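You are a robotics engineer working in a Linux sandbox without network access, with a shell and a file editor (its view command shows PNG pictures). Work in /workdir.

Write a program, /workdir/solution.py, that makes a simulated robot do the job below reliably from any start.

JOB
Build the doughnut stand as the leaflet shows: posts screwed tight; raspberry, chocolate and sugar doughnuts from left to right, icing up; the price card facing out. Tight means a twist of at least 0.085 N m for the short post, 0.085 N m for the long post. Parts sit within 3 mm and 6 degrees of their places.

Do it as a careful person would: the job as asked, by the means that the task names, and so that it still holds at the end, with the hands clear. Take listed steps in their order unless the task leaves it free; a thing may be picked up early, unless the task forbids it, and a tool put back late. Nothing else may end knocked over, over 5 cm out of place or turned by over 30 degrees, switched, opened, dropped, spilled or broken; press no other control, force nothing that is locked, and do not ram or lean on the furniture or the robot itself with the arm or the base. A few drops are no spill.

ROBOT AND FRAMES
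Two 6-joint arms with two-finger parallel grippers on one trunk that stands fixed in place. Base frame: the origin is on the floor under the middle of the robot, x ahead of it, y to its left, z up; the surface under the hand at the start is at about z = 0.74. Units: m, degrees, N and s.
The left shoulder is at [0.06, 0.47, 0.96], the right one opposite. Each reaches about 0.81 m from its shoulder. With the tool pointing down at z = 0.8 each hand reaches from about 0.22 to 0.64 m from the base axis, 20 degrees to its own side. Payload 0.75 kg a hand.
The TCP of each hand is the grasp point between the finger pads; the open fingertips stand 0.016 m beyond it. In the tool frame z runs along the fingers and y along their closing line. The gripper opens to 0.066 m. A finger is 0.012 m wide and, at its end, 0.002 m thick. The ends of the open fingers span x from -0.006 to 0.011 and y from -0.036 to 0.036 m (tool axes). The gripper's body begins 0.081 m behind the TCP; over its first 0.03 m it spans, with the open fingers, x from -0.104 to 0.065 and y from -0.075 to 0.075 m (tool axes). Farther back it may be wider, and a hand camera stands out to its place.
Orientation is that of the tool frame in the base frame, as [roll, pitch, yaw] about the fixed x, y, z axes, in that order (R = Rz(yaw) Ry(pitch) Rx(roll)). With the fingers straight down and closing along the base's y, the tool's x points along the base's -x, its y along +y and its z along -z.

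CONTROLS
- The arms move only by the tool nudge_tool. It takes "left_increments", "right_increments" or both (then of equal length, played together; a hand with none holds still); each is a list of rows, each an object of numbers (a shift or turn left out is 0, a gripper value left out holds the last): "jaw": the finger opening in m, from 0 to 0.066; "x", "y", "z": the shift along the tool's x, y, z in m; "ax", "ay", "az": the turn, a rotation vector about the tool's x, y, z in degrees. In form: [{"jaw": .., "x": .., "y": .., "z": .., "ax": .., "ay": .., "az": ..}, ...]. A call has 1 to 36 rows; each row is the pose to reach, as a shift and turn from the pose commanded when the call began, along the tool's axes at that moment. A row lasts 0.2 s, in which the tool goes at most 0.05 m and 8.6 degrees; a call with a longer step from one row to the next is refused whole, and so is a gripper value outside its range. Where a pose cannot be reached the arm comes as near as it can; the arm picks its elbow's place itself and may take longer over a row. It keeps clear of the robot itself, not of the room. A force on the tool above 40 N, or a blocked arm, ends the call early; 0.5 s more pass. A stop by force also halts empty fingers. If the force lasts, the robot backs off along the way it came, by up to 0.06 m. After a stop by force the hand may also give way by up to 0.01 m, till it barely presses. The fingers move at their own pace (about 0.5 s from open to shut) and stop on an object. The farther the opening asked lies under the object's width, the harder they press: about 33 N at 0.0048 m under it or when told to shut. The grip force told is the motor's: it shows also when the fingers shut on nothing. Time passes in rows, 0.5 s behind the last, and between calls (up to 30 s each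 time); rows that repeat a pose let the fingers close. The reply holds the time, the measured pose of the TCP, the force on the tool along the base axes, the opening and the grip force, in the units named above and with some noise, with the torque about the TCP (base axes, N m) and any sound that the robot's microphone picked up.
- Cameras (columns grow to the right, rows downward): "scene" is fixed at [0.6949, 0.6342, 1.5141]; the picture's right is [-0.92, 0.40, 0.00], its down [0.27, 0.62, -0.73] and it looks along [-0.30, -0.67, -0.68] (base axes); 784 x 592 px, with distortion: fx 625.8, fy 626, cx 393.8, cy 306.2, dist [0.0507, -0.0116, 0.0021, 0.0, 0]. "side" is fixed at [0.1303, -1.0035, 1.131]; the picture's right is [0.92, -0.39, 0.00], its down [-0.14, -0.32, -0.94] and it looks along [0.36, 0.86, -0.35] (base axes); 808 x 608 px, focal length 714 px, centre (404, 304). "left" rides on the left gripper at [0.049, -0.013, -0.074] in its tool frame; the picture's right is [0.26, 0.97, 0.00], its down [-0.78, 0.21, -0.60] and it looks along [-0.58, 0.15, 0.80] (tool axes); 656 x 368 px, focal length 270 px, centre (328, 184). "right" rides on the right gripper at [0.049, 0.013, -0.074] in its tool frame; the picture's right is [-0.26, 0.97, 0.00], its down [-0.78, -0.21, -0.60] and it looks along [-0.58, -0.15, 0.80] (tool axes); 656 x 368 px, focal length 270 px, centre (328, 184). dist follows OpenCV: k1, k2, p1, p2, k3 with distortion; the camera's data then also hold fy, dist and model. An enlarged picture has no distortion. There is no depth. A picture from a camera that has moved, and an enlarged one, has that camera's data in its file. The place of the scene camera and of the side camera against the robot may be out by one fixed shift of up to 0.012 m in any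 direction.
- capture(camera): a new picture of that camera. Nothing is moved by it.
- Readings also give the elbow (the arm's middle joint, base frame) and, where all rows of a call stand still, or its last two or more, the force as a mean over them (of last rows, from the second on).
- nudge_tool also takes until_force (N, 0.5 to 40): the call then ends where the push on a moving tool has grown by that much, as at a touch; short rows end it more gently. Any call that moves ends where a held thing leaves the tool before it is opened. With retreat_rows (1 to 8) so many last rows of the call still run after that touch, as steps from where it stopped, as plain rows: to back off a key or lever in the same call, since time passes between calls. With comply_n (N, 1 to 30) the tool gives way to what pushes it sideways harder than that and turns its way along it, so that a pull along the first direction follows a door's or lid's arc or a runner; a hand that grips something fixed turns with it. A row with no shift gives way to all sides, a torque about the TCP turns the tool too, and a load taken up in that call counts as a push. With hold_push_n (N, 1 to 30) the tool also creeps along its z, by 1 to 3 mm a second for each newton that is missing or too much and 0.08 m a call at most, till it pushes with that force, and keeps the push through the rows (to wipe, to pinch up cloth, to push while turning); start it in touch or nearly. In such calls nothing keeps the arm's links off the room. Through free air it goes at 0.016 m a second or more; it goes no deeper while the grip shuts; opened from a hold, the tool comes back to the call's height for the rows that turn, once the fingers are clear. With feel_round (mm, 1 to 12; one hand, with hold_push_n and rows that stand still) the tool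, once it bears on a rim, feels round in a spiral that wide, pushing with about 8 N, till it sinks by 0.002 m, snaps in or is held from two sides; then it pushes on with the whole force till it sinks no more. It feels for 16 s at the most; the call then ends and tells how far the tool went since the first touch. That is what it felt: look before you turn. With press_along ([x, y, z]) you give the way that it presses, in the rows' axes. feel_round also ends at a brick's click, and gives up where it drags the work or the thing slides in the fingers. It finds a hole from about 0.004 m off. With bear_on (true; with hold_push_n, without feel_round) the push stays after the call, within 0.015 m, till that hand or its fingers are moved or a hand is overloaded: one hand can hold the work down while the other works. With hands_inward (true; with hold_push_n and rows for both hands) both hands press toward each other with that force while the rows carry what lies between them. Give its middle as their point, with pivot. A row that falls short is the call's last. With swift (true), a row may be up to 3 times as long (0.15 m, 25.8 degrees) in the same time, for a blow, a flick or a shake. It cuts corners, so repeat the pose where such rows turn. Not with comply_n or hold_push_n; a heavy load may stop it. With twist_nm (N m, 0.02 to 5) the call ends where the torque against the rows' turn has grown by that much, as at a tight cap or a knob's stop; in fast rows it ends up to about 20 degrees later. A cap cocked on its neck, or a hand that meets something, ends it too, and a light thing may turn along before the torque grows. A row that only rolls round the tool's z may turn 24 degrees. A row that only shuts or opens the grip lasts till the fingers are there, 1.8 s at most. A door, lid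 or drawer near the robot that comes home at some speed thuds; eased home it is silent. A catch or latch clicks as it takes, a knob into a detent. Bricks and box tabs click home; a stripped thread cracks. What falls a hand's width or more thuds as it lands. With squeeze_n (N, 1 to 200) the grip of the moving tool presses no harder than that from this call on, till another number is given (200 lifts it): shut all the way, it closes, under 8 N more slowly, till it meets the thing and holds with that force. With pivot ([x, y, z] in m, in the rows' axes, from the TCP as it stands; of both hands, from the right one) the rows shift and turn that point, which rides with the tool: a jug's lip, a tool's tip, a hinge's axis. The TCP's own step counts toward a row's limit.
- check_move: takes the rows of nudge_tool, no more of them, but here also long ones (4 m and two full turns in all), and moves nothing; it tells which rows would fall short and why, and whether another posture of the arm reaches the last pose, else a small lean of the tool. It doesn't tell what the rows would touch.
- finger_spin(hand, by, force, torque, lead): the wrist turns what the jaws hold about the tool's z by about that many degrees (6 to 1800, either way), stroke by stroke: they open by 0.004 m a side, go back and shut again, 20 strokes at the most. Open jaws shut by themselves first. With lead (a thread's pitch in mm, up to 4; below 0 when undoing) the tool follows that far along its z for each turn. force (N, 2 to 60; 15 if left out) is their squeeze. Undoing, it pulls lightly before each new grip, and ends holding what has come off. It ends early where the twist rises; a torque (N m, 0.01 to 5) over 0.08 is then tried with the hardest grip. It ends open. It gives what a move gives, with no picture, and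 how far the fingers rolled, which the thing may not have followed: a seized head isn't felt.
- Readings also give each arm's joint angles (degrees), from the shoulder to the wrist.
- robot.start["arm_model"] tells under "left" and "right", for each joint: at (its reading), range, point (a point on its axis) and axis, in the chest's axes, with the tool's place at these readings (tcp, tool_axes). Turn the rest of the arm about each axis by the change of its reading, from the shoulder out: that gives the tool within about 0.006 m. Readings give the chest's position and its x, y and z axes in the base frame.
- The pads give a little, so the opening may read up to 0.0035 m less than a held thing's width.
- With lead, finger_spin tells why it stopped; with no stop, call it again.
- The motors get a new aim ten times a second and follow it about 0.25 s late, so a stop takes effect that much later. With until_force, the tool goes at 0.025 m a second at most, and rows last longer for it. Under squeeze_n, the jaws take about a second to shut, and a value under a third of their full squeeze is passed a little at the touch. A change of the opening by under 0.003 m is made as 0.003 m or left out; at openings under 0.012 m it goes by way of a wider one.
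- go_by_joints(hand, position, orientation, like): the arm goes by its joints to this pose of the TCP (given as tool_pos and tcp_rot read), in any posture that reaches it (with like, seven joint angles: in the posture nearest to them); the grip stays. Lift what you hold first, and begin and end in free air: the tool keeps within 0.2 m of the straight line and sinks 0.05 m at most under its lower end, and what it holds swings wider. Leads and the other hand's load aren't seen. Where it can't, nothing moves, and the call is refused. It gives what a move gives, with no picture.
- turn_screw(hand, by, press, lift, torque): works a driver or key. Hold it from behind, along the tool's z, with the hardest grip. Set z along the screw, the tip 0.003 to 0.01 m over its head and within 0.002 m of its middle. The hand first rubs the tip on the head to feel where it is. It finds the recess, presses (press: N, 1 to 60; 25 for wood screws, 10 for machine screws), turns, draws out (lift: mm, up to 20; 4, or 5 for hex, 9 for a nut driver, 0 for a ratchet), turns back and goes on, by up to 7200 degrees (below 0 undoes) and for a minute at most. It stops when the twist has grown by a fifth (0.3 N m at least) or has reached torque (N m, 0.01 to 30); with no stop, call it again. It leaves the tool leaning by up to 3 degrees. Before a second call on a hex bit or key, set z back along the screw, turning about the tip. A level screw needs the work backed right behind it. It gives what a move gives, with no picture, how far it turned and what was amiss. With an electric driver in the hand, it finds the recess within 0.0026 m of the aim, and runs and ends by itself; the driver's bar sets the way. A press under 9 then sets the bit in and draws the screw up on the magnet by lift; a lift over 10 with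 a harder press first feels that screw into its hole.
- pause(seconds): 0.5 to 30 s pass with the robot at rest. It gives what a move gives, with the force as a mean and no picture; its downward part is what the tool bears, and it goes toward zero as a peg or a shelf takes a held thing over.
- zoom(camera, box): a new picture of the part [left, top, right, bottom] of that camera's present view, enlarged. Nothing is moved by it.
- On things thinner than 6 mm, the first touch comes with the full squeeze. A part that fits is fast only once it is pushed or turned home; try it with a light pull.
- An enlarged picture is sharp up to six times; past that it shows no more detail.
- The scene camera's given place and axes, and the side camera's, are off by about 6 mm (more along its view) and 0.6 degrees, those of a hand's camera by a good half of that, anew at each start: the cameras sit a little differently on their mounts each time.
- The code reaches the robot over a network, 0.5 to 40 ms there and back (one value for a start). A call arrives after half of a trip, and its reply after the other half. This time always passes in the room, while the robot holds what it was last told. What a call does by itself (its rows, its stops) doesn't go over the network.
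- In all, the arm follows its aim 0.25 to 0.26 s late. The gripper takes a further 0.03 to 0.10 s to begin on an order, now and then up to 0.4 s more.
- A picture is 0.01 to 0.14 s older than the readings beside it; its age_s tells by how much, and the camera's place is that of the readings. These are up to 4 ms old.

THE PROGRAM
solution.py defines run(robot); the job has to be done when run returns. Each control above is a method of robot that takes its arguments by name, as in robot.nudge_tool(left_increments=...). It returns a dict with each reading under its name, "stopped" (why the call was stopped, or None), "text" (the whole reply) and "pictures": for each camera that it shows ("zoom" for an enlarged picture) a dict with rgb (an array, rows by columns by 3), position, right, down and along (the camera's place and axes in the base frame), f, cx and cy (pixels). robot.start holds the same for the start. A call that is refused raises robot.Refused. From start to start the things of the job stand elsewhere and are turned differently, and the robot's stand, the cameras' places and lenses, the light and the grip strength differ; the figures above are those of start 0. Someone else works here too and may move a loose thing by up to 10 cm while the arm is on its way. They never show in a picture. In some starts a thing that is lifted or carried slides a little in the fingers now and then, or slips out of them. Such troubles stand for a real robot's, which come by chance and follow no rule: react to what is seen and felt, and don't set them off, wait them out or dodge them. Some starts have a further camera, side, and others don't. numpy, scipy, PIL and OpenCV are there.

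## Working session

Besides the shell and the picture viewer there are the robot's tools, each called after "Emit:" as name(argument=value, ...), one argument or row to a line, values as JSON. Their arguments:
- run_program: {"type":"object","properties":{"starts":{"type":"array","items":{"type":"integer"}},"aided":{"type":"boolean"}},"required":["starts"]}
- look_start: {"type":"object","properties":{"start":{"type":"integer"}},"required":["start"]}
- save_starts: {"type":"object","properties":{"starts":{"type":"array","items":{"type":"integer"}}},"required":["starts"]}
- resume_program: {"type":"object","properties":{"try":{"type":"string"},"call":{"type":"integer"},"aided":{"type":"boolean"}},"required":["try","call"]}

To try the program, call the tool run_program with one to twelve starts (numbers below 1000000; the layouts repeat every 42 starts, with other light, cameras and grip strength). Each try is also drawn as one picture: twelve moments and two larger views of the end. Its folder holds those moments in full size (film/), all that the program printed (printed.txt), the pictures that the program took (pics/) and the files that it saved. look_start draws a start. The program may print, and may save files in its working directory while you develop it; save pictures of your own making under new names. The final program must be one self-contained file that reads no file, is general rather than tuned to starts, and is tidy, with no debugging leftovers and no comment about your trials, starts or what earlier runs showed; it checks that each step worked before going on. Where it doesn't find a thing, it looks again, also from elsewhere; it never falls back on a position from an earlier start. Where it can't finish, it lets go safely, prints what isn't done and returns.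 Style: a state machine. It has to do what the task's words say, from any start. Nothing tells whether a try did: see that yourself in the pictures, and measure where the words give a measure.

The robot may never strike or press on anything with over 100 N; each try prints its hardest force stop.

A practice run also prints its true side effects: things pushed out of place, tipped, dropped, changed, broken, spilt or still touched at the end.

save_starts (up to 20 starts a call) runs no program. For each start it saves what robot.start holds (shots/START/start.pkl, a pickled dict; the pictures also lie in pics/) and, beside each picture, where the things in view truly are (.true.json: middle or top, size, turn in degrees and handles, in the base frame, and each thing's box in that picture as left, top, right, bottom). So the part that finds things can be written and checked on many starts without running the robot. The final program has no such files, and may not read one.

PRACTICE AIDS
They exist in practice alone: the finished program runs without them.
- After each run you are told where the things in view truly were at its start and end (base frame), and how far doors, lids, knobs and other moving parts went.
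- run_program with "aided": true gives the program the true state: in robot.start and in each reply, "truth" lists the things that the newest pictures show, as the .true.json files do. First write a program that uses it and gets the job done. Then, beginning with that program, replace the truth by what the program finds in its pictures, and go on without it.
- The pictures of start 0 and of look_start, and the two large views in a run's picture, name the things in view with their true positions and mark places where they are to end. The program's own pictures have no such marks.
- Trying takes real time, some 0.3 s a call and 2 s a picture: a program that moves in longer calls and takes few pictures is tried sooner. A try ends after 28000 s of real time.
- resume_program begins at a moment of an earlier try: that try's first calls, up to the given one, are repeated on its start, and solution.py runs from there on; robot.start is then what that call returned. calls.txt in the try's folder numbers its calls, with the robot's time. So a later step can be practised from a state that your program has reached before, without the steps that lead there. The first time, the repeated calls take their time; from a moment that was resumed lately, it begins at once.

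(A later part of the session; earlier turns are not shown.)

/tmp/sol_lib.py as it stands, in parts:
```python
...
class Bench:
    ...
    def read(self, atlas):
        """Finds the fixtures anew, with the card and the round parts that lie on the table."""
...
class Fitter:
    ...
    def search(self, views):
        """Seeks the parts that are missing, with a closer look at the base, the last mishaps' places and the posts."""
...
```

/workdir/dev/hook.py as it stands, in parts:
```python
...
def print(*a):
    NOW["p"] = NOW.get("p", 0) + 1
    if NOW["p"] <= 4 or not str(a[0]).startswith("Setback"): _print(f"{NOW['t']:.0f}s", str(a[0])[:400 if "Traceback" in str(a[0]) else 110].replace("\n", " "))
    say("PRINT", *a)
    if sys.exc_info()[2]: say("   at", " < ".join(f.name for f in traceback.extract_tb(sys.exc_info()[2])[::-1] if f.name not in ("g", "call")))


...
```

View /workdir/out/a.png

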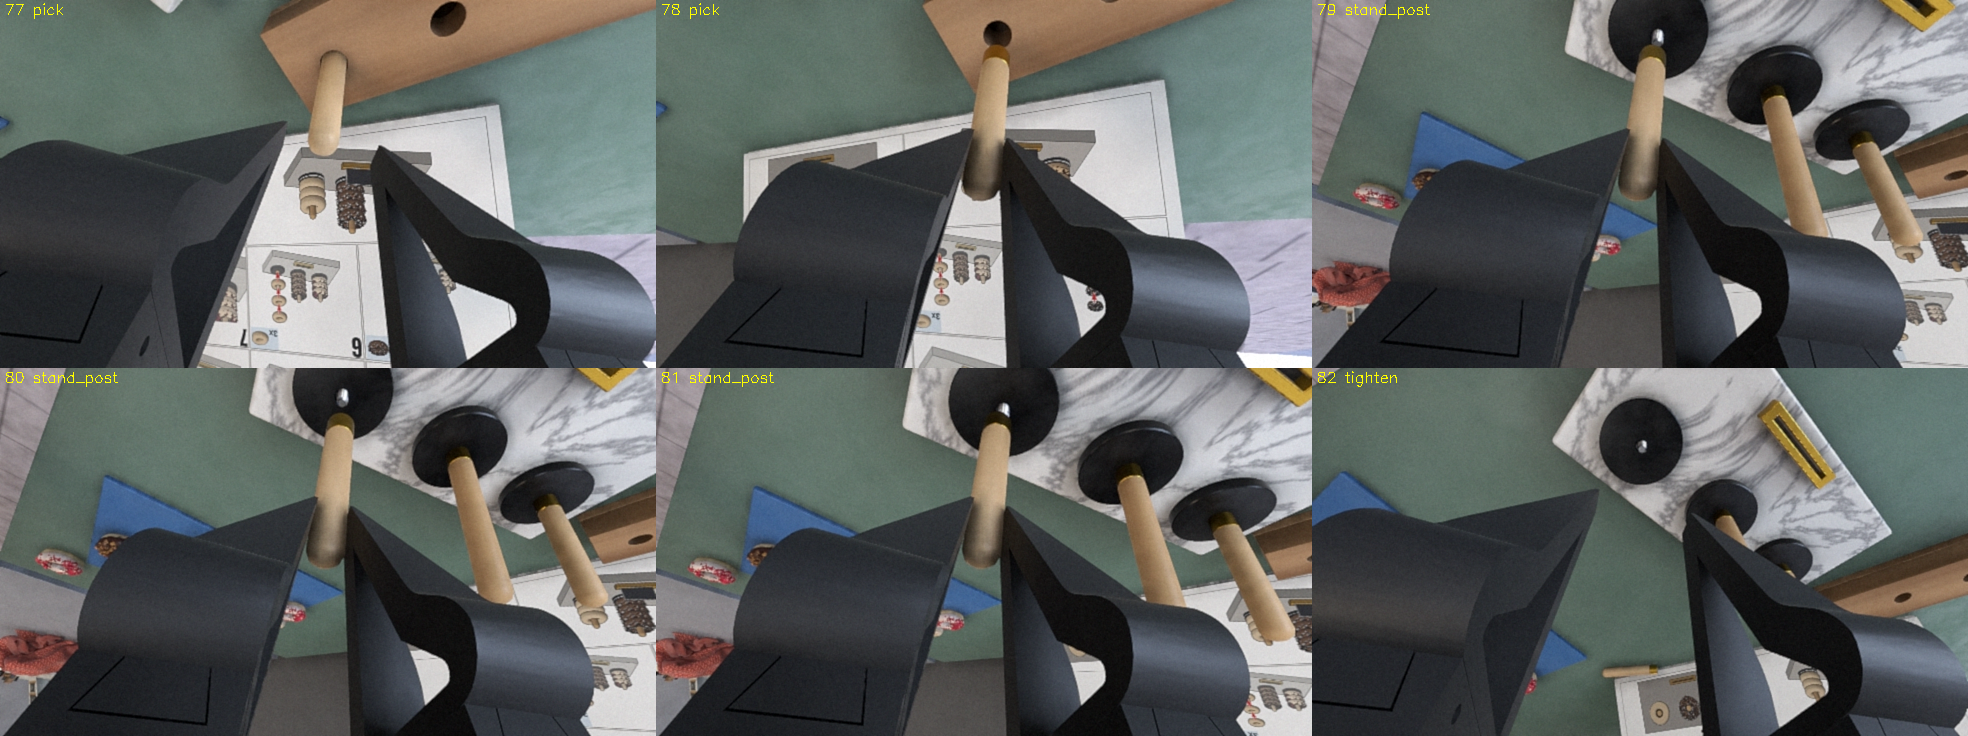

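```bash
cd /workdir; cat > dev/t118.py <<'E'
import glob,re,sys
for d in sorted(glob.glob('/workdir/runs/0[3-5]*')):
    try:L=open(d+'/trace.txt').read().split('\n')
    except: continue
    i=0
    while i<len(L):
        if ' stand_post ' in L[i] and 'at ' not in L[i]:
            j=i+1;out=[]
            while j<len(L) and not re.search(r'tighten \d|PRINT',L[j]):
                m=re.search(r'press (\S+) of',L[j])
                if m:out.append('s'+m.group(1))
                m=re.search(r'play (\S+)',L[j])
                if m:out.append('p'+m.group(1))
                if 'held ' in L[j]:out.append('|')
                j+=1
            nxt=[x for x in L[j:j+4] if 'fit ' in x or 'PRINT' in x]
            print(d.split('/')[-1],L[i].split()[0],L[i].split()[-1],' '.join(out),'=>',(nxt[0].split(' ',3)[-1].strip()[:70] if nxt else ''))
            i=j
        i+=1
E
python3 dev/t118.py | tail -150 | cut -c1-200
```

```text
037_start19 389s 1 | s2.7 p0.1 s2.9 p1.2 | => fit long post  [ 0.5  3.5  3.5  3.   0.1 -0. ] s0.94
037_start19 555s 0 | s2.0 p0.3 s2.1 p0.7 | => fit short post  [-0.4  2.7  1.7  2.   0.6 -0. ] s1.00
037_start19 744s 2 | s3.2 p0.8 | => fit short post  [ 1.1  2.4  1.4  1.9 -0.2 -0. ] s0.98
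037_start2 390s 1 | s3.1 p0.2 | => fit long post  [ 0.1  2.4  1.8  1.7 -0.2 -0. ] s0.93
037_start2 555s 0 | s1.9 p0.5 s1.9 p0.1 | => fit short post  [-0.4  2.7  1.4  2.1  0.2 -0. ] s0.99
037_start2 703s 2 | s2.8 p0.2 s2.8 p1.1 | => fit short post  [-0.2  2.4  1.8  1.8  0.2 -0. ] s1.00
037_start23 598s 1 | s3.7 p0.1 | => fit long post  [-0.1  4.2  0.2  3.1 -0.4  0. ] s0.94
037_start23 757s 0 | s-1.6 p2.2 s-1.5 | s2.8 p0.2 s3.1 p0.2 | => fit short post  [-1.7 -2.3  1.4 -1.7  0.6  0. ] s1.00
037_start23 938s 2 | s3.3 p0.3 | => fit short post  [ 2.  -4.8  0.7 -3.6 -1.9 -0. ] s0.97
037_start27 461s 1 | s3.1 p0.1 | => fit long post  [-0.   1.8  2.   1.3  0.  -0. ] s0.90
037_start27 606s 0 | s3.1 p2.8 | s-1.2 p3.5 s-1.1 | s3.0 p0.3 s3.0 p0.2 | => fit short post  [-3.1  4.4  1.4  3.1  2.4  0. ] s0.99
037_start27 806s 2 | s2.6 p0.0 s2.7 p0.4 | => fit short post  [ 0.4  0.7  1.4  0.3 -0.2 -0. ] s1.00
038_start30 571s 1 | s-1.2 p2.3 s3.1 p2.8 | s-1.4 p3.8 s-1.1 | s2.0 p0.6 s3.2 p0.3 | => fit long post  [ 0.3  1.7  1.4  1.2 -0.2 -0. ] s0.95
038_start30 769s 0  => PRINT Setback in POSTS: dropped on purpose
038_start30 968s 0  => PRINT Setback in POSTS: dropped on purpose
038_start30 1127s 0 | s2.6 p0.1 s2.7 p0.0 | => fit short post  [-1.1  3.6  1.5  2.8  0.3 -0. ] s0.96
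038_start31 506s 1 | s2.3 p1.2 s2.4 p0.8 | => fit long post  [ 0.4  2.3  0.8  1.9 -0.   0. ] s0.93
038_start31 655s 0  => PRINT Setback in POSTS: dropped on purpose
038_start31 800s 0 | => PRINT Setback in POSTS: dropped on purpose
039_start13 485s 1 | s0.8 p0.3 s0.8 p0.2 | => fit long post  [0.6 3.4 1.9 2.5 0.3 0. ] s0.91
039_start13 642s 0 | => PRINT Setback in POSTS: dropped on purpose
039_start13 954s 2 | s3.3 p0.1 | => fit short post  [ 2.6 -1.9  1.6 -2.  -1.8  0. ] s0.99
039_start14 810s 1 | s2.6 p0.3 s2.6 p0.5 | => fit long post  [-0.8 -3.5  0.1 -2.3 -0.2  0. ] s0.99
039_start14 955s 0  => PRINT Setback in POSTS: dropped on purpose
039_start14 1238s 2 | s-3.2 p1.4 s0.7 p2.4 | s-2.5 p0.8 s1.4 p0.3 | => fit short post  [ 1.9 -4.7  2.4 -3.5 -1.7  0. ] s0.99
039_start20 663s 1 | s3.1 p0.3 | => fit long post  [ 0.8  4.3  0.8  3.1 -0.2  0. ] s0.85
039_start20 805s 0 | s3.4 p0.5 | => fit short post  [-1.8 -2.2  0.1 -2.   1.5  0. ] s1.00
039_start20 946s 2 | s-1.9 p2.1 s3.3 p0.5 | => fit short post  [ 1.6 -0.8 -0.1 -1.  -0.8  0. ] s0.97
039_start27 1052s 1 | s-1.2 p2.3 s-1.3 | s2.8 p0.1 s3.0 p1.3 | => fit long post  [-0.   2.   2.4  1.5 -0.1 -0. ] s0.90
039_start27 1212s 0 | s3.3 p1.0 | => fit short post  [-3.1  4.8  2.1  2.9  2.2 -0. ] s1.00
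039_start27 1376s 2 | s2.8 p0.1 s2.8 p1.1 | => fit short post  [ 0.1  1.5  1.7  0.6 -0.3  0. ] s1.00
039_start28 497s 1 | s2.6 p1.6 s2.8 p1.1 | => fit long post  [-0.2  2.5  1.5  2.7 -0.  -0. ] s0.92
039_start28 644s 0 | s2.1 p0.0 s2.3 p0.3 | => fit short post  [-2.5  0.4  1.   0.9  2.1  0. ] s0.95
039_start28 788s 2 | s2.8 p0.7 s3.0 p0.7 | => fit short post  [ 0.9  1.3  2.2  1.  -0.5 -0. ] s1.00
039_start30 596s 1 | s2.1 p0.6 s2.1 p2.2 | s-1.6 p2.9 s2.6 p0.6 | => fit long post  [ 0.1  2.5  1.5  1.8 -0.3  0. ] s0.90
039_start30 761s 0 | s2.7 p0.3 s2.6 p3.1 | s2.3 p0.1 s2.3 p0.0 | => fit short post  [-1.   3.8  1.2  3.   0.1 -0. ] s0.95
039_start30 971s 2 | s1.8 p0.0 s1.8 p0.0 | => fit short post  [ 0.8 -0.2  1.9 -0.1 -0.5  0. ] s0.99
039_start31 631s 1 | s-0.9 p0.0 s1.2 p4.8 | s2.3 p1.2 s2.5 p0.8 | => fit long post  [ 0.7  2.9  1.4  2.4 -0.1 -0. ] s0.90
039_start31 844s 0 | s2.0 p0.0 s2.0 p0.7 | => fit short post  [-0.8 -0.5  1.1 -0.3  1.1 -0. ] s1.00
039_start31 997s 2 | s3.3 p0.1 | => fit short post  [ 2.  -2.2  1.8 -1.6 -1.9 -0. ] s0.88
039_start5 1002s 1 | s2.3 p0.2 s2.4 p0.3 | => fit long post  [-0.4  3.7  1.8  2.7  0.2 -0. ] s0.86
039_start5 1161s 0 | s2.5 p0.3 s2.6 p0.6 | => fit short post  [-0.7 -2.   1.2 -1.5  0.7 -0. ] s0.99
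039_start5 1311s 2 | s-2.9 p4.2 s2.8 p0.0 | => fit short post  [ 2.4 -2.9  2.1 -1.5 -1.4 -0. ] s1.00
041_start51 376s 1 | s3.9 p0.1 | => fit long post  [-0.3  2.4  2.4  2.2  0.1  0. ] s0.89
041_start51 546s 0 | s2.9 p0.0 s2.9 p1.7 | => fit short post  [-0.7  1.1  1.3  0.7  0.3 -0. ] s0.99
041_start51 708s 2 | s3.0 p0.8 s3.0 p0.0 | => fit short post  [ 0.2  1.3  1.7  0.4 -0.2  0. ] s1.00
041_start52 342s 1 | s-1.1 p1.7 s2.9 p0.1 | => fit long post  [ 0.2  3.   0.7  2.4  0.1 -0. ] s0.95
041_start52 539s 0 | s2.7 p0.0 s2.8 p0.5 | => fit short post  [-0.3  1.8  1.3  1.1  0.3 -0. ] s1.00
041_start52 708s 2 | s3.1 p0.1 | => fit short post  [ 0.6  2.4  2.2  0.8 -0.3 -0. ] s0.99
041_start63 382s 1 | s-1.7 p1.4 s2.6 p0.3 | => fit long post  [-0.3  2.5  1.9  0.9  0.1 -0. ] s0.95
041_start63 686s 1 | s1.7 p0.4 s1.6 p0.5 | => fit long post  [-0.3  3.   1.7  1.4  0.1  0. ] s0.93
041_start63 851s 0 | s3.1 p0.3 | => fit short post  [-0.1  1.7  1.2  1.1 -0.1  0. ] s1.00
041_start63 1016s 2 | s2.2 p0.2 s2.4 p0.1 | => fit short post  [ 0.1  2.1  1.2  1.5 -0.2  0. ] s1.00
045_start102 388s 1 | s4.2 p0.3 | => fit long post  [ 0.8  4.7  0.5  2.9 -0.8  0. ] s0.98
045_start102 536s 0 | s-2.8 p1.7 s-2.4 | s-2.4 p1.2 s1.6 p0.8 | => fit short post  [-0.2  4.   1.2  2.5 -0.2 -0. ] s0.99
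045_start102 704s 2 | s-1.9 p0.5 s-1.7 | s1.6 p0.1 s1.4 p0.3 | => fit short post  [ 1.4  4.2  0.7  3.  -1.6 -0. ] s1.00
045_start42 576s 1 | s2.8 p1.8 s3.1 p2.5 | s-1.0 p3.9 s2.8 p1.0 | => fit long post  [-0.2  1.7  0.8  0.6  0.1  0. ] s0.99
045_start42 747s 0 | s2.4 p0.1 s2.2 p0.7 | => fit short post  [-1.2  0.4  0.8 -0.1  1.   0. ] s0.91
045_start42 890s 2 | s-0.8 p0.6 s3.2 p0.3 | => fit short post  [-0.2 -0.9 -3.7  0.2  0.2  0. ] s0.80
045_start50 636s 1 | s2.1 p0.3 s2.1 p0.4 | => fit long post  [-0.4  2.4  2.   1.3  0.5  0. ] s0.90
045_start50 861s 0 | s1.1 p0.1 s1.0 p0.9 | => fit short post  [0.2 1.5 0.7 0.6 0.5 0. ] s1.00
045_start50 1025s 2 | s3.0 p0.6 s3.1 p0.1 | => fit short post  [ 0.4  1.9  0.6  1.4  0.  -0. ] s0.99
045_start56 541s 1 | s3.2 p0.4 | => fit long post  [ 0.7 -2.6  0.8 -1.8 -0.6  0. ] s0.99
045_start56 690s 0 | s3.3 p0.6 | => fit short post  [-0.4 -2.7  0.6 -1.3  0.2  0. ] s0.96
045_start56 865s 2 | s0.9 p0.4 s1.0 p0.5 | => fit short post  [ 1.5 -2.6  2.5 -2.2 -1.4 -0. ] s1.00
045_start60 938s 1 | s3.4 p0.1 | => fit long post  [-0.   2.7  2.3  1.5 -0.3  0. ] s0.86
045_start60 1100s 0 | s3.3 p0.2 | => fit short post  [-1.1  1.5  1.5  0.6  0.1  0. ] s0.98
045_start60 1251s 2 | s1.8 p0.5 s2.0 p1.1 | => fit short post  [ 0.2  1.1  1.9  0.3 -0.4  0. ] s1.00
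045_start64 371s 1 | s1.8 p0.6 s2.0 p0.1 | => fit long post  [ 0.2  3.1  2.1  2.4  0.1 -0. ] s0.92
045_start64 526s 0 | s3.7 p0.5 | => fit short post  [-0.9 -1.5  1.6 -1.1  0.8 -0. ] s0.99
045_start64 702s 2 | s3.0 p0.1 | => fit short post  [ 2.1  0.2  1.6 -0.  -1.4  0. ] s0.97
045_start70 404s 1 | s3.4 p0.4 | => fit long post  [ 0.5  3.3 -0.7  4.1 -0.5 -0. ] s0.91
045_start70 575s 0 | s-1.4 p0.1 s-1.4 | s1.9 p0.1 s1.9 p0.1 | => fit short post  [-2.   1.8  0.3  2.1  1.3  0. ] s1.00
045_start70 730s 2 | s0.8 p0.9 s3.7 p0.8 | => fit short post  [ 1.   3.3 -0.8  3.2 -1.2  0. ] s1.00
045_start90 463s 1 | s3.5 p0.0 | => fit long post  [-0.6 -0.9  1.8 -0.6  0.4  0. ] s0.99
045_start90 620s 0 | s2.3 p0.3 s2.3 p0.6 | => fit short post  [-0.9 -1.   3.  -0.4  0.3 -0. ] s0.98
045_start90 780s 2 | s3.0 p0.7 | => fit short post  [ 0.5 -0.8  1.3 -0.5  0.2  0. ] s0.99
049_start42 629s 1 | s3.2 p1.2 | => fit long post  [-0.3  2.3  0.2  1.1  0.   0. ] s0.99
049_start42 771s 0 | s3.9 p1.2 | => fit short post  [-1.4  0.4  0.8 -0.   1.3  0. ] s0.95
049_start42 913s 2 | s3.3 p0.1 | => fit short post  [-2.1  1.5 -6.7  4.1  4.1 -0. ] s0.74
049_start45 488s 1 | s-0.9 p1.8 s5.7 p1.7 | => fit long post  [-0.5  1.7  1.5  1.4  0.2  0. ] s0.94
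049_start45 678s 0 | s2.2 p0.0 s2.3 p1.0 | => fit short post  [-2.7  0.1  1.   0.1  2.2 -0. ] s0.96
049_start45 821s 2 | s2.4 p0.9 s2.7 p0.6 | => fit short post  [-0.2  1.5  1.1  0.8 -0.1  0. ] s1.00
049_start46 312s 1 | s2.8 p0.2 s2.8 p0.6 | => fit long post  [ 7.2 -6.8 -0.1 -3.3  1.4 -0. ] s0.48
049_start46 556s 1 | s3.3 p0.8 | => fit long post  [-0.   1.8  3.4  2.   0.3 -0. ] s0.86
049_start46 709s 0 | s-1.4 p0.2 s-1.3 | s-1.3 p0.1 s-1.4 | s2.5 p0.0 s2.4 p1.0 | => fit short post  [-2.1 -0.1  1.3  0.4  1.7  0. ] s0.97
049_start46 887s 2 | s2.9 p0.3 s3.0 p0.3 | => fit short post  [-0.3  0.3  0.5  0.8  0.   0. ] s1.00
049_start48 724s 1 | s1.5 p0.1 s1.7 p0.1 | => fit long post  [-0.6 -1.7  2.  -0.8  0.4 -0. ] s1.00
049_start48 989s 0 | s-1.4 p0.6 s-1.3 | s2.5 p0.2 s2.9 p0.4 | => fit short post  [-1.1 -0.9  1.9 -0.9  1.  -0. ] s1.00
049_start48 1183s 2 | s3.3 p1.7 | => fit short post  [ 0.8 -1.8  0.4 -1.7 -0.4  0. ] s0.99
049_start49 614s 1 | s4.4 p0.3 | => fit long post  [ 0.9  2.5  2.   2.4 -0.4 -0. ] s0.91
049_start49 762s 0 | | s3.3 p0.6 | => fit short post  [-0.6  1.8  1.6  1.4  0.6 -0. ] s1.00
049_start49 914s 2 | s2.6 p0.0 s2.6 p0.5 | => fit short post  [ 0.4  2.1  1.3  1.6 -0.  -0. ] s1.00
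049_start53 363s 1 | s2.7 p0.1 s2.8 p0.5 | => fit long post  [-0.2  2.5  1.7  1.7  0.2  0. ] s0.83
049_start53 511s 0 | s2.4 p0.0 s2.5 p1.1 | => fit short post  [-0.6  1.9  1.3  1.2  0.5  0. ] s1.00
049_start53 664s 2 | s-1.8 p3.3 s-1.2 | s-1.6 p4.2 s-1.5 | s2.4 p0.4 s2.3 p0.7 | => fit short post  [ 0.1  1.8  1.3  1.  -0.1  0. ] s1.00
049_start56 464s 1 | s3.9 p0.3 | => fit long post  [-0.5 -2.5  0.2 -1.9 -0.1 -0. ] s0.97
049_start56 615s 0 | | s0.0 p1.9 s4.1 p0.4 | => fit short post  [-0.3 -1.3  0.3 -1.  -0.1  0. ] s1.00
049_start56 766s 2 | | s-3.2 p2.2 s0.2 | s0.7 p0.4 s0.8 p0.5 | => fit short post  [ 1.3 -2.1  2.5 -1.6 -1.1 -0. ] s0.99
049_start57 434s 1 | s2.8 p1.9 s3.1 p2.1 | s-1.2 p2.7 s2.8 p0.8 | => fit long post  [ 0.1  3.8  1.2  1.8 -0.5 -0. ] s1.00
049_start57 607s 0 | s-1.6 p2.6 s-1.0 | s-0.9 p1.0 s-1.1 | s2.8 p0.4 s3.0 p0.6 | => fit short post  [-0.2  2.6  1.   2.1 -0.1 -0. ] s1.00
049_start57 808s 2 | s0.8 p0.2 s1.0 p0.3 | => fit short post  [ 1.   0.1  2.2 -0.4 -1.2 -0. ] s0.99
054_start42 461s 1 | s-3.6 p3.8 s-1.3 | s2.0 p0.4 s1.9 p1.1 | => fit long post  [ 0.   3.   1.8  2.2  0.2 -0. ] s0.86
054_start42 630s 0 | s3.4 p0.2 | => fit short post  [-1.4  0.3  0.9  0.1  1.1  0. ] s0.94
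054_start42 783s 2 | s3.1 p0.3 | => fit short post  [ 1.5 -2.6 -0.7 -2.7 -1.6  0. ] s0.80
054_start44 540s 1 | s2.9 p0.2 s2.9 p0.2 | => fit long post  [ 0.1  2.2  2.4  1.5  0.2 -0. ] s0.94
054_start44 698s 0 | s2.8 p0.1 s2.6 p1.4 | => fit short post  [-0.6  1.3  2.3  0.7  0.4  0. ] s0.99
054_start44 864s 2 | s3.3 p1.0 | => fit short post  [ 0.4  0.5  2.7 -0.3  0.1  0. ] s0.96
054_start47 520s 1 | s2.8 p0.1 s2.7 p0.0 | => fit long post  [0.8 4.7 7.  4.4 0.  0. ] s0.78
054_start47 678s 0 | s1.9 p0.3 s2.0 p0.1 | => fit short post  [-0.6 -0.2  1.6 -0.6  0.5 -0. ] s0.99
054_start47 825s 2 | s3.2 p0.4 | => fit short post  [ 2.6 -1.6  0.9 -1.2 -2.2 -0. ] s0.99
054_start54 500s 1 | s2.6 p0.4 s2.6 p1.0 | => fit long post  [-0.4  2.   0.8  1.6  0.   0. ] s0.97
054_start54 654s 0 | => PRINT Setback in POSTS: the left arm was stopped: stopped in row 18 (l
054_start54 976s 2 | s2.5 p0.3 s2.7 p0.4 | => fit short post  [ 0.4  1.6  1.5  0.5 -0.3 -0. ] s1.00
054_start55 391s 1 | s1.2 p0.1 s1.3 p0.7 | => fit long post  [ 0.4  2.4  1.6  2.3  0.2 -0. ] s0.95
054_start55 554s 0 | s1.6 p0.1 s1.6 p0.7 | => fit short post  [-1.3 -0.7  2.5 -0.   0.9 -0. ] s0.89
054_start55 704s 2 | s2.9 p0.4 s2.8 p0.7 | => fit short post  [ 1.  -1.4  0.8 -0.5 -0.4  0. ] s0.99
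054_start58 422s 1 | s2.8 p0.0 s3.0 p0.1 | => fit long post  [-0.3 -2.2  1.  -1.5  0.   0. ] s1.00
054_start58 580s 0 | s3.5 p0.3 | => fit short post  [-1.4 -1.3  1.7 -1.3  0.6 -0. ] s0.99
054_start58 726s 2 | s2.2 p0.0 s2.1 p0.2 | => fit short post  [ 3.4  0.4  2.  -0.3 -2.4 -0. ] s0.96
054_start59 365s 1 | s2.6 p0.0 s2.6 p0.3 | => fit long post  [ 0.2  2.4  2.2  1.6  0.2 -0. ] s0.92
054_start59 542s 0 | s-1.2 p0.2 s2.8 p0.8 | => fit short post  [-1.1 -1.2  2.2 -0.5  0.6 -0. ] s0.91
054_start59 692s 2 | s-1.0 p2.4 s-0.9 | s-0.9 p1.2 s3.5 p0.6 | => fit short post  [ 1.3 -0.5  1.3 -0.5 -0.2  0. ] s0.94
054_start72 461s 1 | s-1.4 p0.0 s-1.4 | s-1.7 p0.2 s1.8 p0.0 | => fit long post  [ 0.  -1.3  2.  -0.7  0.   0. ] s0.99
054_start72 617s 0 | s1.5 p0.8 s1.6 p0.3 | => fit short post  [-1.5  0.1  1.3 -0.1  1.2  0. ] s0.98
054_start72 770s 2 | s3.7 p0.5 | => fit short post  [ 2.7 -0.5  1.5 -0.3 -2.2 -0. ] s0.99
055_start55 352s 1 | s1.7 p0.1 s1.6 p0.5 | => fit long post  [ 1.2  2.5  2.4  2.1  0.2 -0. ] s0.93
055_start55 528s 0 | s1.6 p0.1 s1.8 p0.0 | => fit short post  [-1.1 -1.   2.2 -0.5  1.2 -0. ] s0.96
055_start55 670s 2 | s2.6 p0.3 s2.6 p0.6 | => fit short post  [ 2.3 -1.8  0.9 -1.7 -1.6 -0. ] s0.98
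055_start58 428s 1 | s2.7 p0.0 s2.4 p0.8 | => fit long post  [ 0.3  4.1  0.1  2.6 -0.6  0. ] s0.94
055_start58 582s 0 | s3.5 p0.8 | => fit short post  [-1.1 -1.2  1.4 -1.   0.4 -0. ] s0.95
055_start58 735s 2 | s2.3 p0.1 s2.5 p2.3 | s2.8 p0.1 s2.7 p1.4 | => fit short post  [0. 0. 0. 0. 0. 0.] s0.00
055_start85 440s 1 | s3.2 p0.1 | => fit long post  [-0.3  3.5  0.7  3.2 -0.6 -0. ] s0.92
055_start85 623s 0 | s-0.2 p0.5 s0.2 | s-0.5 p0.2 s-0.2 | s3.5 p2.3 | s4.3 p0.2 | => fit short post  [-1.6  2.1  1.2  1.6  0.6  0. ] s0.98
055_start85 861s 2 | s3.4 p0.6 | => fit short post  [ 0.2  3.   1.   2.2 -0.6 -0. ] s0.97
055_start87 523s 1 | s4.2 p0.4 | => fit long post  [-0.1  3.5  0.6  2.8  0.3 -0. ] s0.94
055_start87 738s 0 | s2.8 p0.1 s2.9 p0.8 | => fit short post  [-2.3  1.8  1.   1.5  1.8 -0. ] s1.00
055_start87 923s 2 | s-1.9 p4.2 s2.3 p1.0 | => fit short post  [ 0.   2.4  1.3  1.9 -0.4  0. ] s1.00
055_start88 321s 1 | s3.3 p1.3 | => fit long post  [0.  3.1 1.8 2.7 0.1 0. ] s0.89
055_start88 474s 0 | s-1.3 p0.1 s-1.3 | s2.9 p0.2 s3.2 p1.0 | => fit short post  [-2.   0.   1.4  0.5  1.5 -0. ] s0.96
055_start88 640s 2 | s2.6 p0.6 s2.7 p0.6 | => fit short post  [-0.1  0.9  1.   1.1 -0.2  0. ] s1.00
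055_start91 491s 1 | s2.9 p0.7 s3.0 p0.6 | => fit long post  [ 0.3  2.3  2.4  2.6 -0.4 -0. ] s0.92
055_start91 650s 0 | s-2.4 p0.3 s-2.4 | s-2.4 p0.1 s-2.4 | s1.6 p0.3 s1.6 p0.7 | => fit short post  [-0.2  1.5  0.9  0.7  0.4  0. ] s0.99
055_start91 821s 2 | s2.6 p0.4 s2.7 p0.3 | => fit short post  [ 0.9  1.2  0.8  1.  -0.3  0. ] s1.00
055_start93 341s 1 | s3.3 p0.1 | => fit long post  [-0.2  2.6  1.8  2.   0.3  0. ] s0.86
055_start93 487s 0 | s-1.9 p0.5 s-1.1 | s-0.4 p0.2 s-0.4 | s2.6 p0.1 s2.6 p0.5 | => fit short post  [-2.2  2.1  1.   1.6  1.3 -0. ] s0.99
055_start93 667s 2 | s2.9 p0.3 s2.9 p0.3 | => fit short post  [ 0.3  2.3  1.   1.6 -0.2  0. ] s0.99
055_start94 296s 1 | s2.3 p0.1 s2.4 p0.1 | => fit long post  [-0.   1.   3.2  0.2  0.3  0. ] s0.86
055_start94 450s 0 | s1.9 p0.0 s2.0 p0.8 | => fit short post  [-0.5  1.4  1.4  1.   0.4  0. ] s0.98
055_start94 597s 2 | s3.2 p0.4 | => fit short post  [0.2 1.  1.3 0.5 0.  0. ] s0.99
```

```bash
cd /workdir; cat src/65_plan.py
```

```text
# ---------------------------------------------------------------- planning: how to take a part and how to put it
APPROACH, UPRIGHT_REACH, WRIST_REACH, MOST_MOVES = 0.065, 0.567, 156, 5
TILTS = (0, 10, 20, 30, 38, 45, 50)
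SLAB_SPOTS = block((-0.12, -0.03, 0.0), (0.12, 0.05, 0.0), 0.03)


def awkwardness(arm, tools, opening, obstacles, caution=1.0):
    """What it costs to pass through these tool poses; infinite if it cannot be done with the due margins."""
    joints = [arm.joints_for(tool) for tool in tools]
    if any(q is None for q in joints):
        return np.inf
    spare = np.minimum(joints - JOINT_LOW - (0, 0, 6, 0, 0, 0), JOINT_HIGH - joints).min()
    if spare < 2.0 * caution:
        return np.inf
    points = hand_points(opening)
    placed = np.array([apply(tool, points) for tool in tools])
    room = clearance(placed, obstacles).min()
    if room < 0.003 * caution or placed[..., 2].min() < TABLE - 0.001 or placed[:, :len(HAND_BODY), 2].min() < TABLE + 0.014:
        return np.inf
    return (4 * ramp(room, 0.016, 0.003) ** 2 + 2 * ramp(spare, 16.0, 2.0)
            + abs(joints[0][3]) / 60 + abs(joints[0][5]) / 150)


def cheapest(options):
    """Of (cost, choice) pairs the one that costs least; (inf, None) if none can be done."""
    return min((option for option in options if option[0] < np.inf), key=lambda option: option[0],
               default=(np.inf, None))


def pick_options(arm, bench, thing, tilt, without=(), caution=1.0):
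    """The cost and the tool rotation of each grip on a part with this tilt, maybe without some of its neighbours."""
    obstacles = bench.obstacles(but=(thing, *without), under=thing.place)
    for rotation in thing.grip_rotations(tilt):
        grip = thing.grip_pose(rotation)
        tools = [grip @ pose((0.0, 0.0, -back)) for back in (0.0, 0.02, APPROACH)] + [shifted(grip, 0.04 * UP)]
        yield awkwardness(arm, tools, thing.open_jaw, obstacles, caution) + 4 * abs(rotation[2, 1]), rotation


def plan_pick(arm, bench, thing, tilt, without=(), caution=1.0):
    return cheapest(pick_options(arm, bench, thing, tilt, without, caution))


def unseen_marble(arm, tool, stand):
    """The share of the marble that the hand's camera misses from this tool pose."""
    local = apply(inverse(tool @ arm.mount()), stand.place(SLAB_SPOTS))
    return np.mean(np.any(np.abs(local[:, :2]) * HAND_FOCAL > local[:, 2:] * HAND_PICTURE / 2, axis=1))


def plan_glance(arm, bench):
    """A tool pose close to the present one from which more of the marble shows."""
    obstacles = bench.obstacles()
    tools = [shifted(arm.tool, (x, y, 0.03)) @ pose(rotation=rot_y(tilt))
             for x in (-0.03, 0.0, 0.03) for y in (-0.03, 0.0, 0.03) for tilt in (0, 10)]
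    return cheapest((awkwardness(arm, [tool], arm.opening, obstacles) + 30 * unseen_marble(arm, tool, bench.stand), tool)
                    for tool in tools if clearance(apply(tool, moving_points(arm)), obstacles) > 0.01)[1]


def plan_put(arm, bench, thing, held, target, hover, on_stand=True, caution=1.0):
    """The cost and the tool pose of the best way to lower a held part on to the target from hover above it.

    A doughnut may be let go a little above its place, where the hand would meet the post's top.
    """
    obstacles = bench.obstacles(but=[thing], under=target[:3, 3])

    def option(spin):
        tool = target @ pose(rotation=rot_z(spin)) @ inverse(held)
        above = shifted(tool, hover * UP)
        unseen = unseen_marble(arm, above, bench.stand) if on_stand else 0.0
        for drop in (0.0, 0.006, 0.012, 0.018) if on_stand and thing.is_ring else (0.0,):
            low = shifted(tool, drop * UP)
            tools = [low, shifted(low, 0.02 * UP), shifted(low, 0.05 * UP), above, low @ pose((0.0, 0.0, -0.04))]
            cost = awkwardness(arm, tools, thing.release_jaw, obstacles, caution)
            yield cost + drop / 0.006 + 3 * unseen, low
            if cost < 2.0:
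                return

    spins = (0,) if thing.kind == "card" else range(0, 360, 10)
    return cheapest(choice for spin in spins for choice in option(spin))


def fitting_tilts(thing):
    """The tilts of the hand with which a part can be fitted, or turned over."""
    return {"card": (0, -12, 12, 24), "disc": TILTS[:2], OVERTURNED: TILTS[-1:]}.get(thing.kind, TILTS[:-1])


def ferry_tilts(thing):
    """The tilts of the hand against a part with which it can be set down upright."""
    return TILTS if thing.is_upright else TILTS + (-15, -30) if thing.is_round else (45, 55, 65, 75, -45, -55, -65)


def plan_fitting(arm, bench, thing, target, hover, caution=1.0):
    """The cost and the tool rotation of a grip with which a part can go straight to its place on the stand.

    Only for the card does it matter there from which side it was taken.
    """
    def options(tilt):
        grips = list(pick_options(arm, bench, thing, tilt, caution=caution))
        for cost, rotation in grips if thing.kind == "card" else [cheapest(grips)]:
            if cost < np.inf:
                put = plan_put(arm, bench, thing, thing.in_grip(thing.grip_pose(rotation)), target, hover, caution=caution)[0]
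                yield cost + put + abs(tilt) / 12 + 3 * (tilt > 30), rotation

    return cheapest(option for tilt in fitting_tilts(thing) if thing.is_upright for option in options(tilt))


def best_fitting(arm, bench, thing, target, hover):
    """What fitting a round part would cost if it lay handy for this arm."""
    return min(tilt / 12 + plan_put(arm, bench, thing, inverse(thing.grip_pose(tool_rotation(0, tilt))) @ thing.pose,
                                    target, hover)[0] for tilt in TILTS[:3])


def plan_overhead(arms, bench, eye, working):
    """Up to four unlike ways (arm and tool pose) to look down from this place; first that of the arm at work."""
    obstacles, ways = bench.obstacles(), []
    handicaps = {arm: 4 * (arm is not working) + 12 * bench.stand.dazzles(arm) for arm in arms}

    def option(arm, rotation):
        tool = pose(eye - rotation @ arm.mount()[:3, 3], rotation)
        cost = awkwardness(arm, [tool], WIDE_OPEN, obstacles) + 3 * unseen_marble(arm, tool, bench.stand)
        return cost + handicaps[arm], (arm, tool)

    options = [option(arm, tool_rotation(azimuth, tilt))
               for arm in arms for azimuth in range(0, 360, 15) for tilt in (-17, -24, -31)]
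    while len(ways) < 4 and (way := cheapest(options)[1]) is not None:
        ways.append(way)
        options = [(cost + 5 * (arm is way[0]), (arm, tool)) for cost, (arm, tool) in options
                   if arm is not way[0] or tool[:3, 1] @ way[1][:3, 1] < 0.6]
    return ways


def plan_regrip(arms, bench, ring, working):
    """The arm and the tool pose with which a doughnut on its post can be gripped, if need be by its upper part."""
    obstacles = bench.obstacles(under=ring.place)

    def option(arm, rotation, rise):
        grip = shifted(ring.grip_pose(rotation), rise * UP)
        tools = [grip, shifted(grip, 0.02 * UP), shifted(grip, 0.05 * UP), grip @ pose((0.0, 0.0, -0.04))]
        cost = awkwardness(arm, tools, WIDE_OPEN, obstacles, 0.6) + 3 * unseen_marble(arm, tools[-1], bench.stand)
        return cost + lean(rotation[:, 2]) / 15 + rise / 0.004 + 2 * (arm is not working), (arm, grip)

    return cheapest(option(arm, tool_rotation(azimuth, tilt), rise) for arm in arms for tilt in TILTS
                    for azimuth in range(0, 360, 15) for rise in (0.001, 0.005))[1]


class Spots:
    """The free spots for a part, each with how ill it suits the arm that is to take the part from there."""

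    def __init__(self, bench, thing, receiver, keep_off=()):
        self.bench, self.thing, self.receiver, self.grip_costs = bench, thing, receiver, {}
        others = [part for part in bench.obstacles(but=[thing]) if part is not bench.tray] + list(keep_off)
        gap = np.min([footprint_gap(MAP, part) for part in others], axis=0)
        away, span = flat_distance(MAP, thing.place), flat_distance(MAP, receiver.shoulder)
        free = (gap > 0.042) & (bench.margins > 0.05) & (np.abs(footprint_gap(MAP, bench.tray)) > 0.04)
        strains = 25 * np.maximum(span - 0.56, 0.0) + 4 * ramp(gap, 0.09, 0.042) ** 2 + 2 * away
        self.strains = np.where(free & (away > 0.04), strains, np.inf)

    def grip_cost(self, spot):
        key, moved = tuple(spot[:2, 3]), Thing(self.thing.kind, spot)
        if key not in self.grip_costs:
            self.grip_costs[key] = 15.0
            for tilt in dict.fromkeys(fitting_tilts(moved) + TILTS):
                if plan_pick(self.receiver, self.bench, moved, tilt, without=[self.thing])[1] is not None:
                    self.grip_costs[key] = tilt / 12 + 6 * (tilt not in fitting_tilts(moved)[:4])
                    break
        return self.grip_costs[key]

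    def best(self, arm, held, tries=10):
        """The cost and the pose of the best spot on which this arm can set the part down, as it holds it."""
        reach = 0.575 + HAND_LENGTH * np.sin(np.radians(lean(held[:3, 2])))
        strains, best = np.where(flat_distance(MAP, arm.shoulder) < reach, self.strains, np.inf), (np.inf, None)
        for _ in range(tries):
            place, strain = peak_of(-strains)
            if -strain + 1.0 >= best[0]:
                break
            spot = pose(np.r_[place, self.bench.floor_at(place)])
            cost = plan_put(arm, self.bench, self.thing, held, spot, 0.04, on_stand=False)[0] - strain
            if cost < best[0]:
                best = cheapest([best, (cost + self.grip_cost(spot), spot)])
            strains[flat_distance(MAP, place) < 0.03] = np.inf
        return best


def plan_ferry(arms, bench, thing, receiver, keep_off=(), caution=1.0):
    """How to move a part to a free spot that suits the receiving arm: arm, tool rotation and spot."""
    spots = Spots(bench, thing, receiver, keep_off)

    def option(arm, tilt):
        cost, rotation = plan_pick(arm, bench, thing, tilt, caution=caution)
        if rotation is None:
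            return np.inf, None
        put, spot = spots.best(arm, thing.in_grip(thing.grip_pose(rotation)))
        return cost + put + abs(tilt) / 20, (arm, rotation, spot)

    return cheapest(option(arm, tilt) for arm in arms for tilt in ferry_tilts(thing))


def nearest_arm(arms, place):
    return min(arms, key=lambda arm: flat_distance(arm.shoulder, place))


def plan_clearing(arms, bench, thing, caution):
    """The cost of a ferry for a neighbour that keeps the hands from this part, and the neighbour with that ferry."""
    def ease(without):
        return min(plan_pick(arm, bench, thing, tilt, without=without, caution=caution)[0]
                   for arm in arms for tilt in ferry_tilts(thing))

    def option(other):
        keep_off = [prism(thing.place, TABLE, radius=0.12)]
        cost, plan = plan_ferry(arms, bench, other, nearest_arm(arms, other.place), keep_off, caution)
        return cost + 10 * other.moves, plan and (other, *plan)

    in_the_way = sorted((other for other in bench.things if other is not thing and other.kind != "card"
                         and flat_distance(other.place, thing.place) < 0.16),
                        key=lambda other: -flat_distance(other.place, thing.place))
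    for other in list(in_the_way):
        if ease([rest for rest in in_the_way if rest is not other]) < np.inf:
            in_the_way.remove(other)
    return cheapest(map(option, in_the_way)) if ease(in_the_way) < np.inf else (np.inf, None)


def plan_detour(arms, bench, things, receiver):
    """A ferry that brings one of these parts within the receiving arm's grasp; with narrow margins if need be."""
    for caution in (1.0, 0.1):
        options = [(cost + 3 * thing.moves, (thing, *plan))
                   for thing in things if thing.kind != "card" and thing.moves < MOST_MOVES
                   for cost, plan in [plan_ferry(arms, bench, thing, receiver, caution=caution)] if plan]
        ferry = cheapest(options or [plan_clearing(arms, bench, thing, caution) for thing in things])[1]
        if ferry is not None:
            return ferry
    return None


# ---------------------------------------------------------------- planning: how to drag the base into reach
# Places on the table and the slab's turn are complex numbers here.
DRAG_STEP, DRAG_RADIUS = 0.01, 0.11     # the radius sets how readily the slab turns when it is pulled
DRAG_GRIPS = [(turn, tilt) for tilt in (0, 20, 35) for turn in (90, -90, 60, -60, 120, -120)]
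SLAB_RIM = np.array([x + 1j * y for x, y, _ in block(-SLAB / 2, SLAB / 2, 0.03)
                     if np.isclose(abs(x), SLAB[0] / 2) or np.isclose(abs(y), SLAB[1] / 2)])
SLAB_RIM = np.unique(SLAB_RIM)


def planar(points):
    return np.asarray(points)[..., 0] + 1j * np.asarray(points)[..., 1]


def out_of_reach(centre, turn, bench):
    """By how much the slab lies too far off, too near the leaflet or the trunk, or too far turned, to be worked on.

    One of the hands has to stand upright over each stud, and the left one has to bring the posts and the card.
    Its wrist turns less than a full turn, so the card can be brought any way round only if it can be taken both ways.
    """
    places = centre[..., None] + turn[..., None] * planar(np.vstack([STUDS, SLOT]))
    left, right = (places - planar(SHOULDERS[hand]) for hand in ("left", "right"))
    ahead = ((planar(bench.leaflet[:3, 3]) - places) / planar(bench.leaflet[:3, 0])).real
    reversed_grip = abs(np.angle(-planar(bench.holder[:3, 0]) / planar(bench.holder[:3, 3] - SHOULDERS["left"]), deg=True))
    wrist = np.minimum(np.abs(np.angle(turn[..., None] / left[..., 3:], deg=True)), reversed_grip) - WRIST_REACH
    return np.max([np.minimum(abs(left), abs(right)) - UPRIGHT_REACH, abs(left) - (0.65, 0.65, 0.65, 0.575), 0.08 - ahead,
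                   0.235 - places.real, np.broadcast_to(0.002 * wrist, places.shape)], axis=(0, -1))


def dragged(centre, turn, stud, way, steps=20):
    """The slab's centres and turns, a step apart, while a stud is pulled the given way."""
    centres, turns = [], []
    for _ in range(steps):
        lever = turn * stud
        turn = turn * np.exp(1j * (np.conj(lever) * way).imag * DRAG_STEP / (DRAG_RADIUS ** 2 + np.abs(lever) ** 2))
        centre = centre + lever + way * DRAG_STEP - turn * stud
        centres.append(centre)
        turns.append(turn)
    return np.stack(centres, -1), np.stack(turns, -1)


def drag_grip(arms, bench, stud, shift):
    """The arm and the tool pose with which a stud is best pulled; it closes along the way, or nearly so."""
    obstacles = bench.obstacles(under=bench.stand.place(STUDS[stud] + STUD_HEIGHT * UP))

    def option(arm, turn, tilt):
        rotation = tool_rotation(heading(shift) + turn, tilt)
        tips = bench.stand.place(STUDS[stud]) + (0.003 + 0.0055 * np.sin(np.radians(tilt))) * UP
        grip = pose(tips + 0.005 * UP - rotation @ (FINGERTIP - 0.005 * UP), rotation)
        tools = [shifted(grip, part * shift + rise * UP) for part in (0.0, 0.5, 1.0) for rise in (0.0, 0.05)]
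        return awkwardness(arm, tools, 0.03, obstacles) + tilt / 15 + abs(abs(turn) - 90) / 20, (arm, grip)

    return cheapest(option(arm, *grip) for arm in arms for grip in DRAG_GRIPS)[1]


class DragSearch:
    """Seeks up to four drags that bring the base into reach, keeping a margin to all that has to stay put."""

    def __init__(self, arms, bench, margin, overhang):
        self.arms, self.bench, self.margin = arms, bench, margin
        self.start = planar(bench.stand.pose[:3, 3]), planar(bench.stand.pose[:3, 0])
        self.gaps = np.min([footprint_gap(MAP, part) for part in bench.fixtures()]
                           + [bench.margins + margin + overhang], axis=0)
        self.things = [thing for thing in bench.things if thing.is_round]
        self.places = planar(np.reshape([thing.place for thing in self.things], (-1, 3)))
        self.studs, self.ways = np.broadcast_arrays(planar(STUDS)[:, None], np.exp(1j * np.radians(np.arange(0, 360, 15))))
        x, y, yaw = np.mgrid[-35:36, -35:36, -36:37]
        centres, turns = self.start[0] + 0.01 * (x + 1j * y), self.start[1] * np.exp(1j * np.radians(5 * yaw))
        goals = np.array([self.arrived(*row) & (self.room(*row) >= margin) for row in zip(centres, turns)])
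        self.to_go = 0.01 * ndimage.distance_transform_edt(~goals)

    def arrived(self, centres, turns):
        return out_of_reach(centres, turns, self.bench) < -0.008

    def room(self, centres, turns):
        rim = centres[..., None] + turns[..., None] * SLAB_RIM
        return at_place(self.gaps, np.stack([rim.real, rim.imag], -1)).min(-1)

    def nearness(self, centres, turns):
        local = (self.places - centres[..., None]) / turns[..., None]
        return np.hypot(np.maximum(np.abs(local.real) - SLAB[0] / 2, 0), np.maximum(np.abs(local.imag) - SLAB[1] / 2, 0))

    def cell(self, centre, turn):
        shift = (centre - self.start[0]) / 0.01
        return tuple(np.clip(np.rint([shift.real + 35, shift.imag + 35, np.angle(turn / self.start[1], deg=True) / 5 + 36]),
                             0, np.array(self.to_go.shape) - 1).astype(int))

    def grippable(self, starts, ends):
        """Whether one arm with one grip reaches both ends of a pull."""
        can = np.zeros(ends.shape, bool)
        for arm in self.arms:
            for turn, tilt in DRAG_GRIPS:
                slant = HAND_LENGTH * np.sin(np.radians(tilt)) * np.exp(1j * np.radians(turn))
                wrist = planar(arm.shoulder) + slant * self.ways
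                can |= (np.abs(starts - wrist) < 0.575)[..., None] & (np.abs(ends - wrist[..., None]) < 0.575)
        return can

    def expand(self, cost, centre, turn, swept, route):
        """All that one more drag leads to, each with whether it is in reach."""
        centres, turns = dragged(centre, turn, self.studs, self.ways)
        here = np.array([centre]), np.array([turn])
        free = self.room(centres, turns) >= min(self.margin, self.room(*here)[0] - 0.001)
        free = np.logical_and.accumulate(free, axis=-1)
        free &= self.grippable(centre + turn * self.studs, centres + turns * self.studs[..., None])
        free[..., 0] = False
        met = self.nearness(centres, turns) < np.minimum(RING_RADIUS + 0.014, self.nearness(*here)[0] - 0.002)
        met = np.logical_or.accumulate(met, axis=-2)
        costs = cost + 1 + 8 * DRAG_STEP * np.arange(centres.shape[-1]) + 1.2 * (met & ~swept).sum(-1)
        arrived = self.arrived(centres, turns)
        for index in map(tuple, np.argwhere(free)):
            run = np.s_[index[0], index[1], :index[2] + 1]
            leg = (index[0], self.ways[index[:2]], centres[run], turns[run], met[index])
            yield arrived[index], (costs[index], centres[index], turns[index], swept | met[index], route + [leg])

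    def routes(self):
        """Routes into reach, the cheapest first. A leg is a stud, a way, the slab's poses and the parts it meets."""
        frontier, plans, visited = [(0.0, *self.start, np.zeros(len(self.things), bool), [])], [], set()
        for _ in range(4):
            reached = [entry for node in frontier for entry in self.expand(*node)]
            plans += [node for arrived, node in reached if arrived]
            bound, frontier = min((node[0] for node in plans), default=np.inf), []
            underway = [(self.cell(*node[1:3]), node) for arrived, node in reached if not arrived and node[0] + 1 < bound]
            for cell, node in sorted(underway, key=lambda entry: entry[1][0] + 45 * self.to_go[entry[0]]):
                if len(frontier) < 60 and tuple(np.array(cell) // 2) not in visited:
                    visited.add(tuple(np.array(cell) // 2))
                    frontier.append(node)
        return [node[-1] for node in sorted(plans, key=lambda node: node[0])]


def plan_drag(arms, bench):
    """The next drag: the arm, its grip, the shift, the loose parts in its way, and the lane of the whole route."""
    for margin, overhang in ((0.016, -0.008), (0.008, 0.01), (0.003, 0.04)):
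        search = DragSearch(arms, bench, margin, overhang)
        for route in search.routes()[:200]:
            stud, way, centres, _, met = route[0]
            shift = DRAG_STEP * len(centres) / np.ceil(len(centres) / 10) * np.array([way.real, way.imag, 0.0])
            grip = drag_grip(arms, bench, stud, shift)
            if grip is not None:
                lane = [prism((centre.real, centre.imag), MARBLE, SLAB[:2] / 2, yaw=np.angle(turn, deg=True))
                        for leg in route for centre, turn in zip(leg[2][::-2], leg[3][::-2])]
                return *grip, shift, [search.things[k] for k in np.flatnonzero(met)], lane
    raise Setback("there is no way to drag the base into reach")
```

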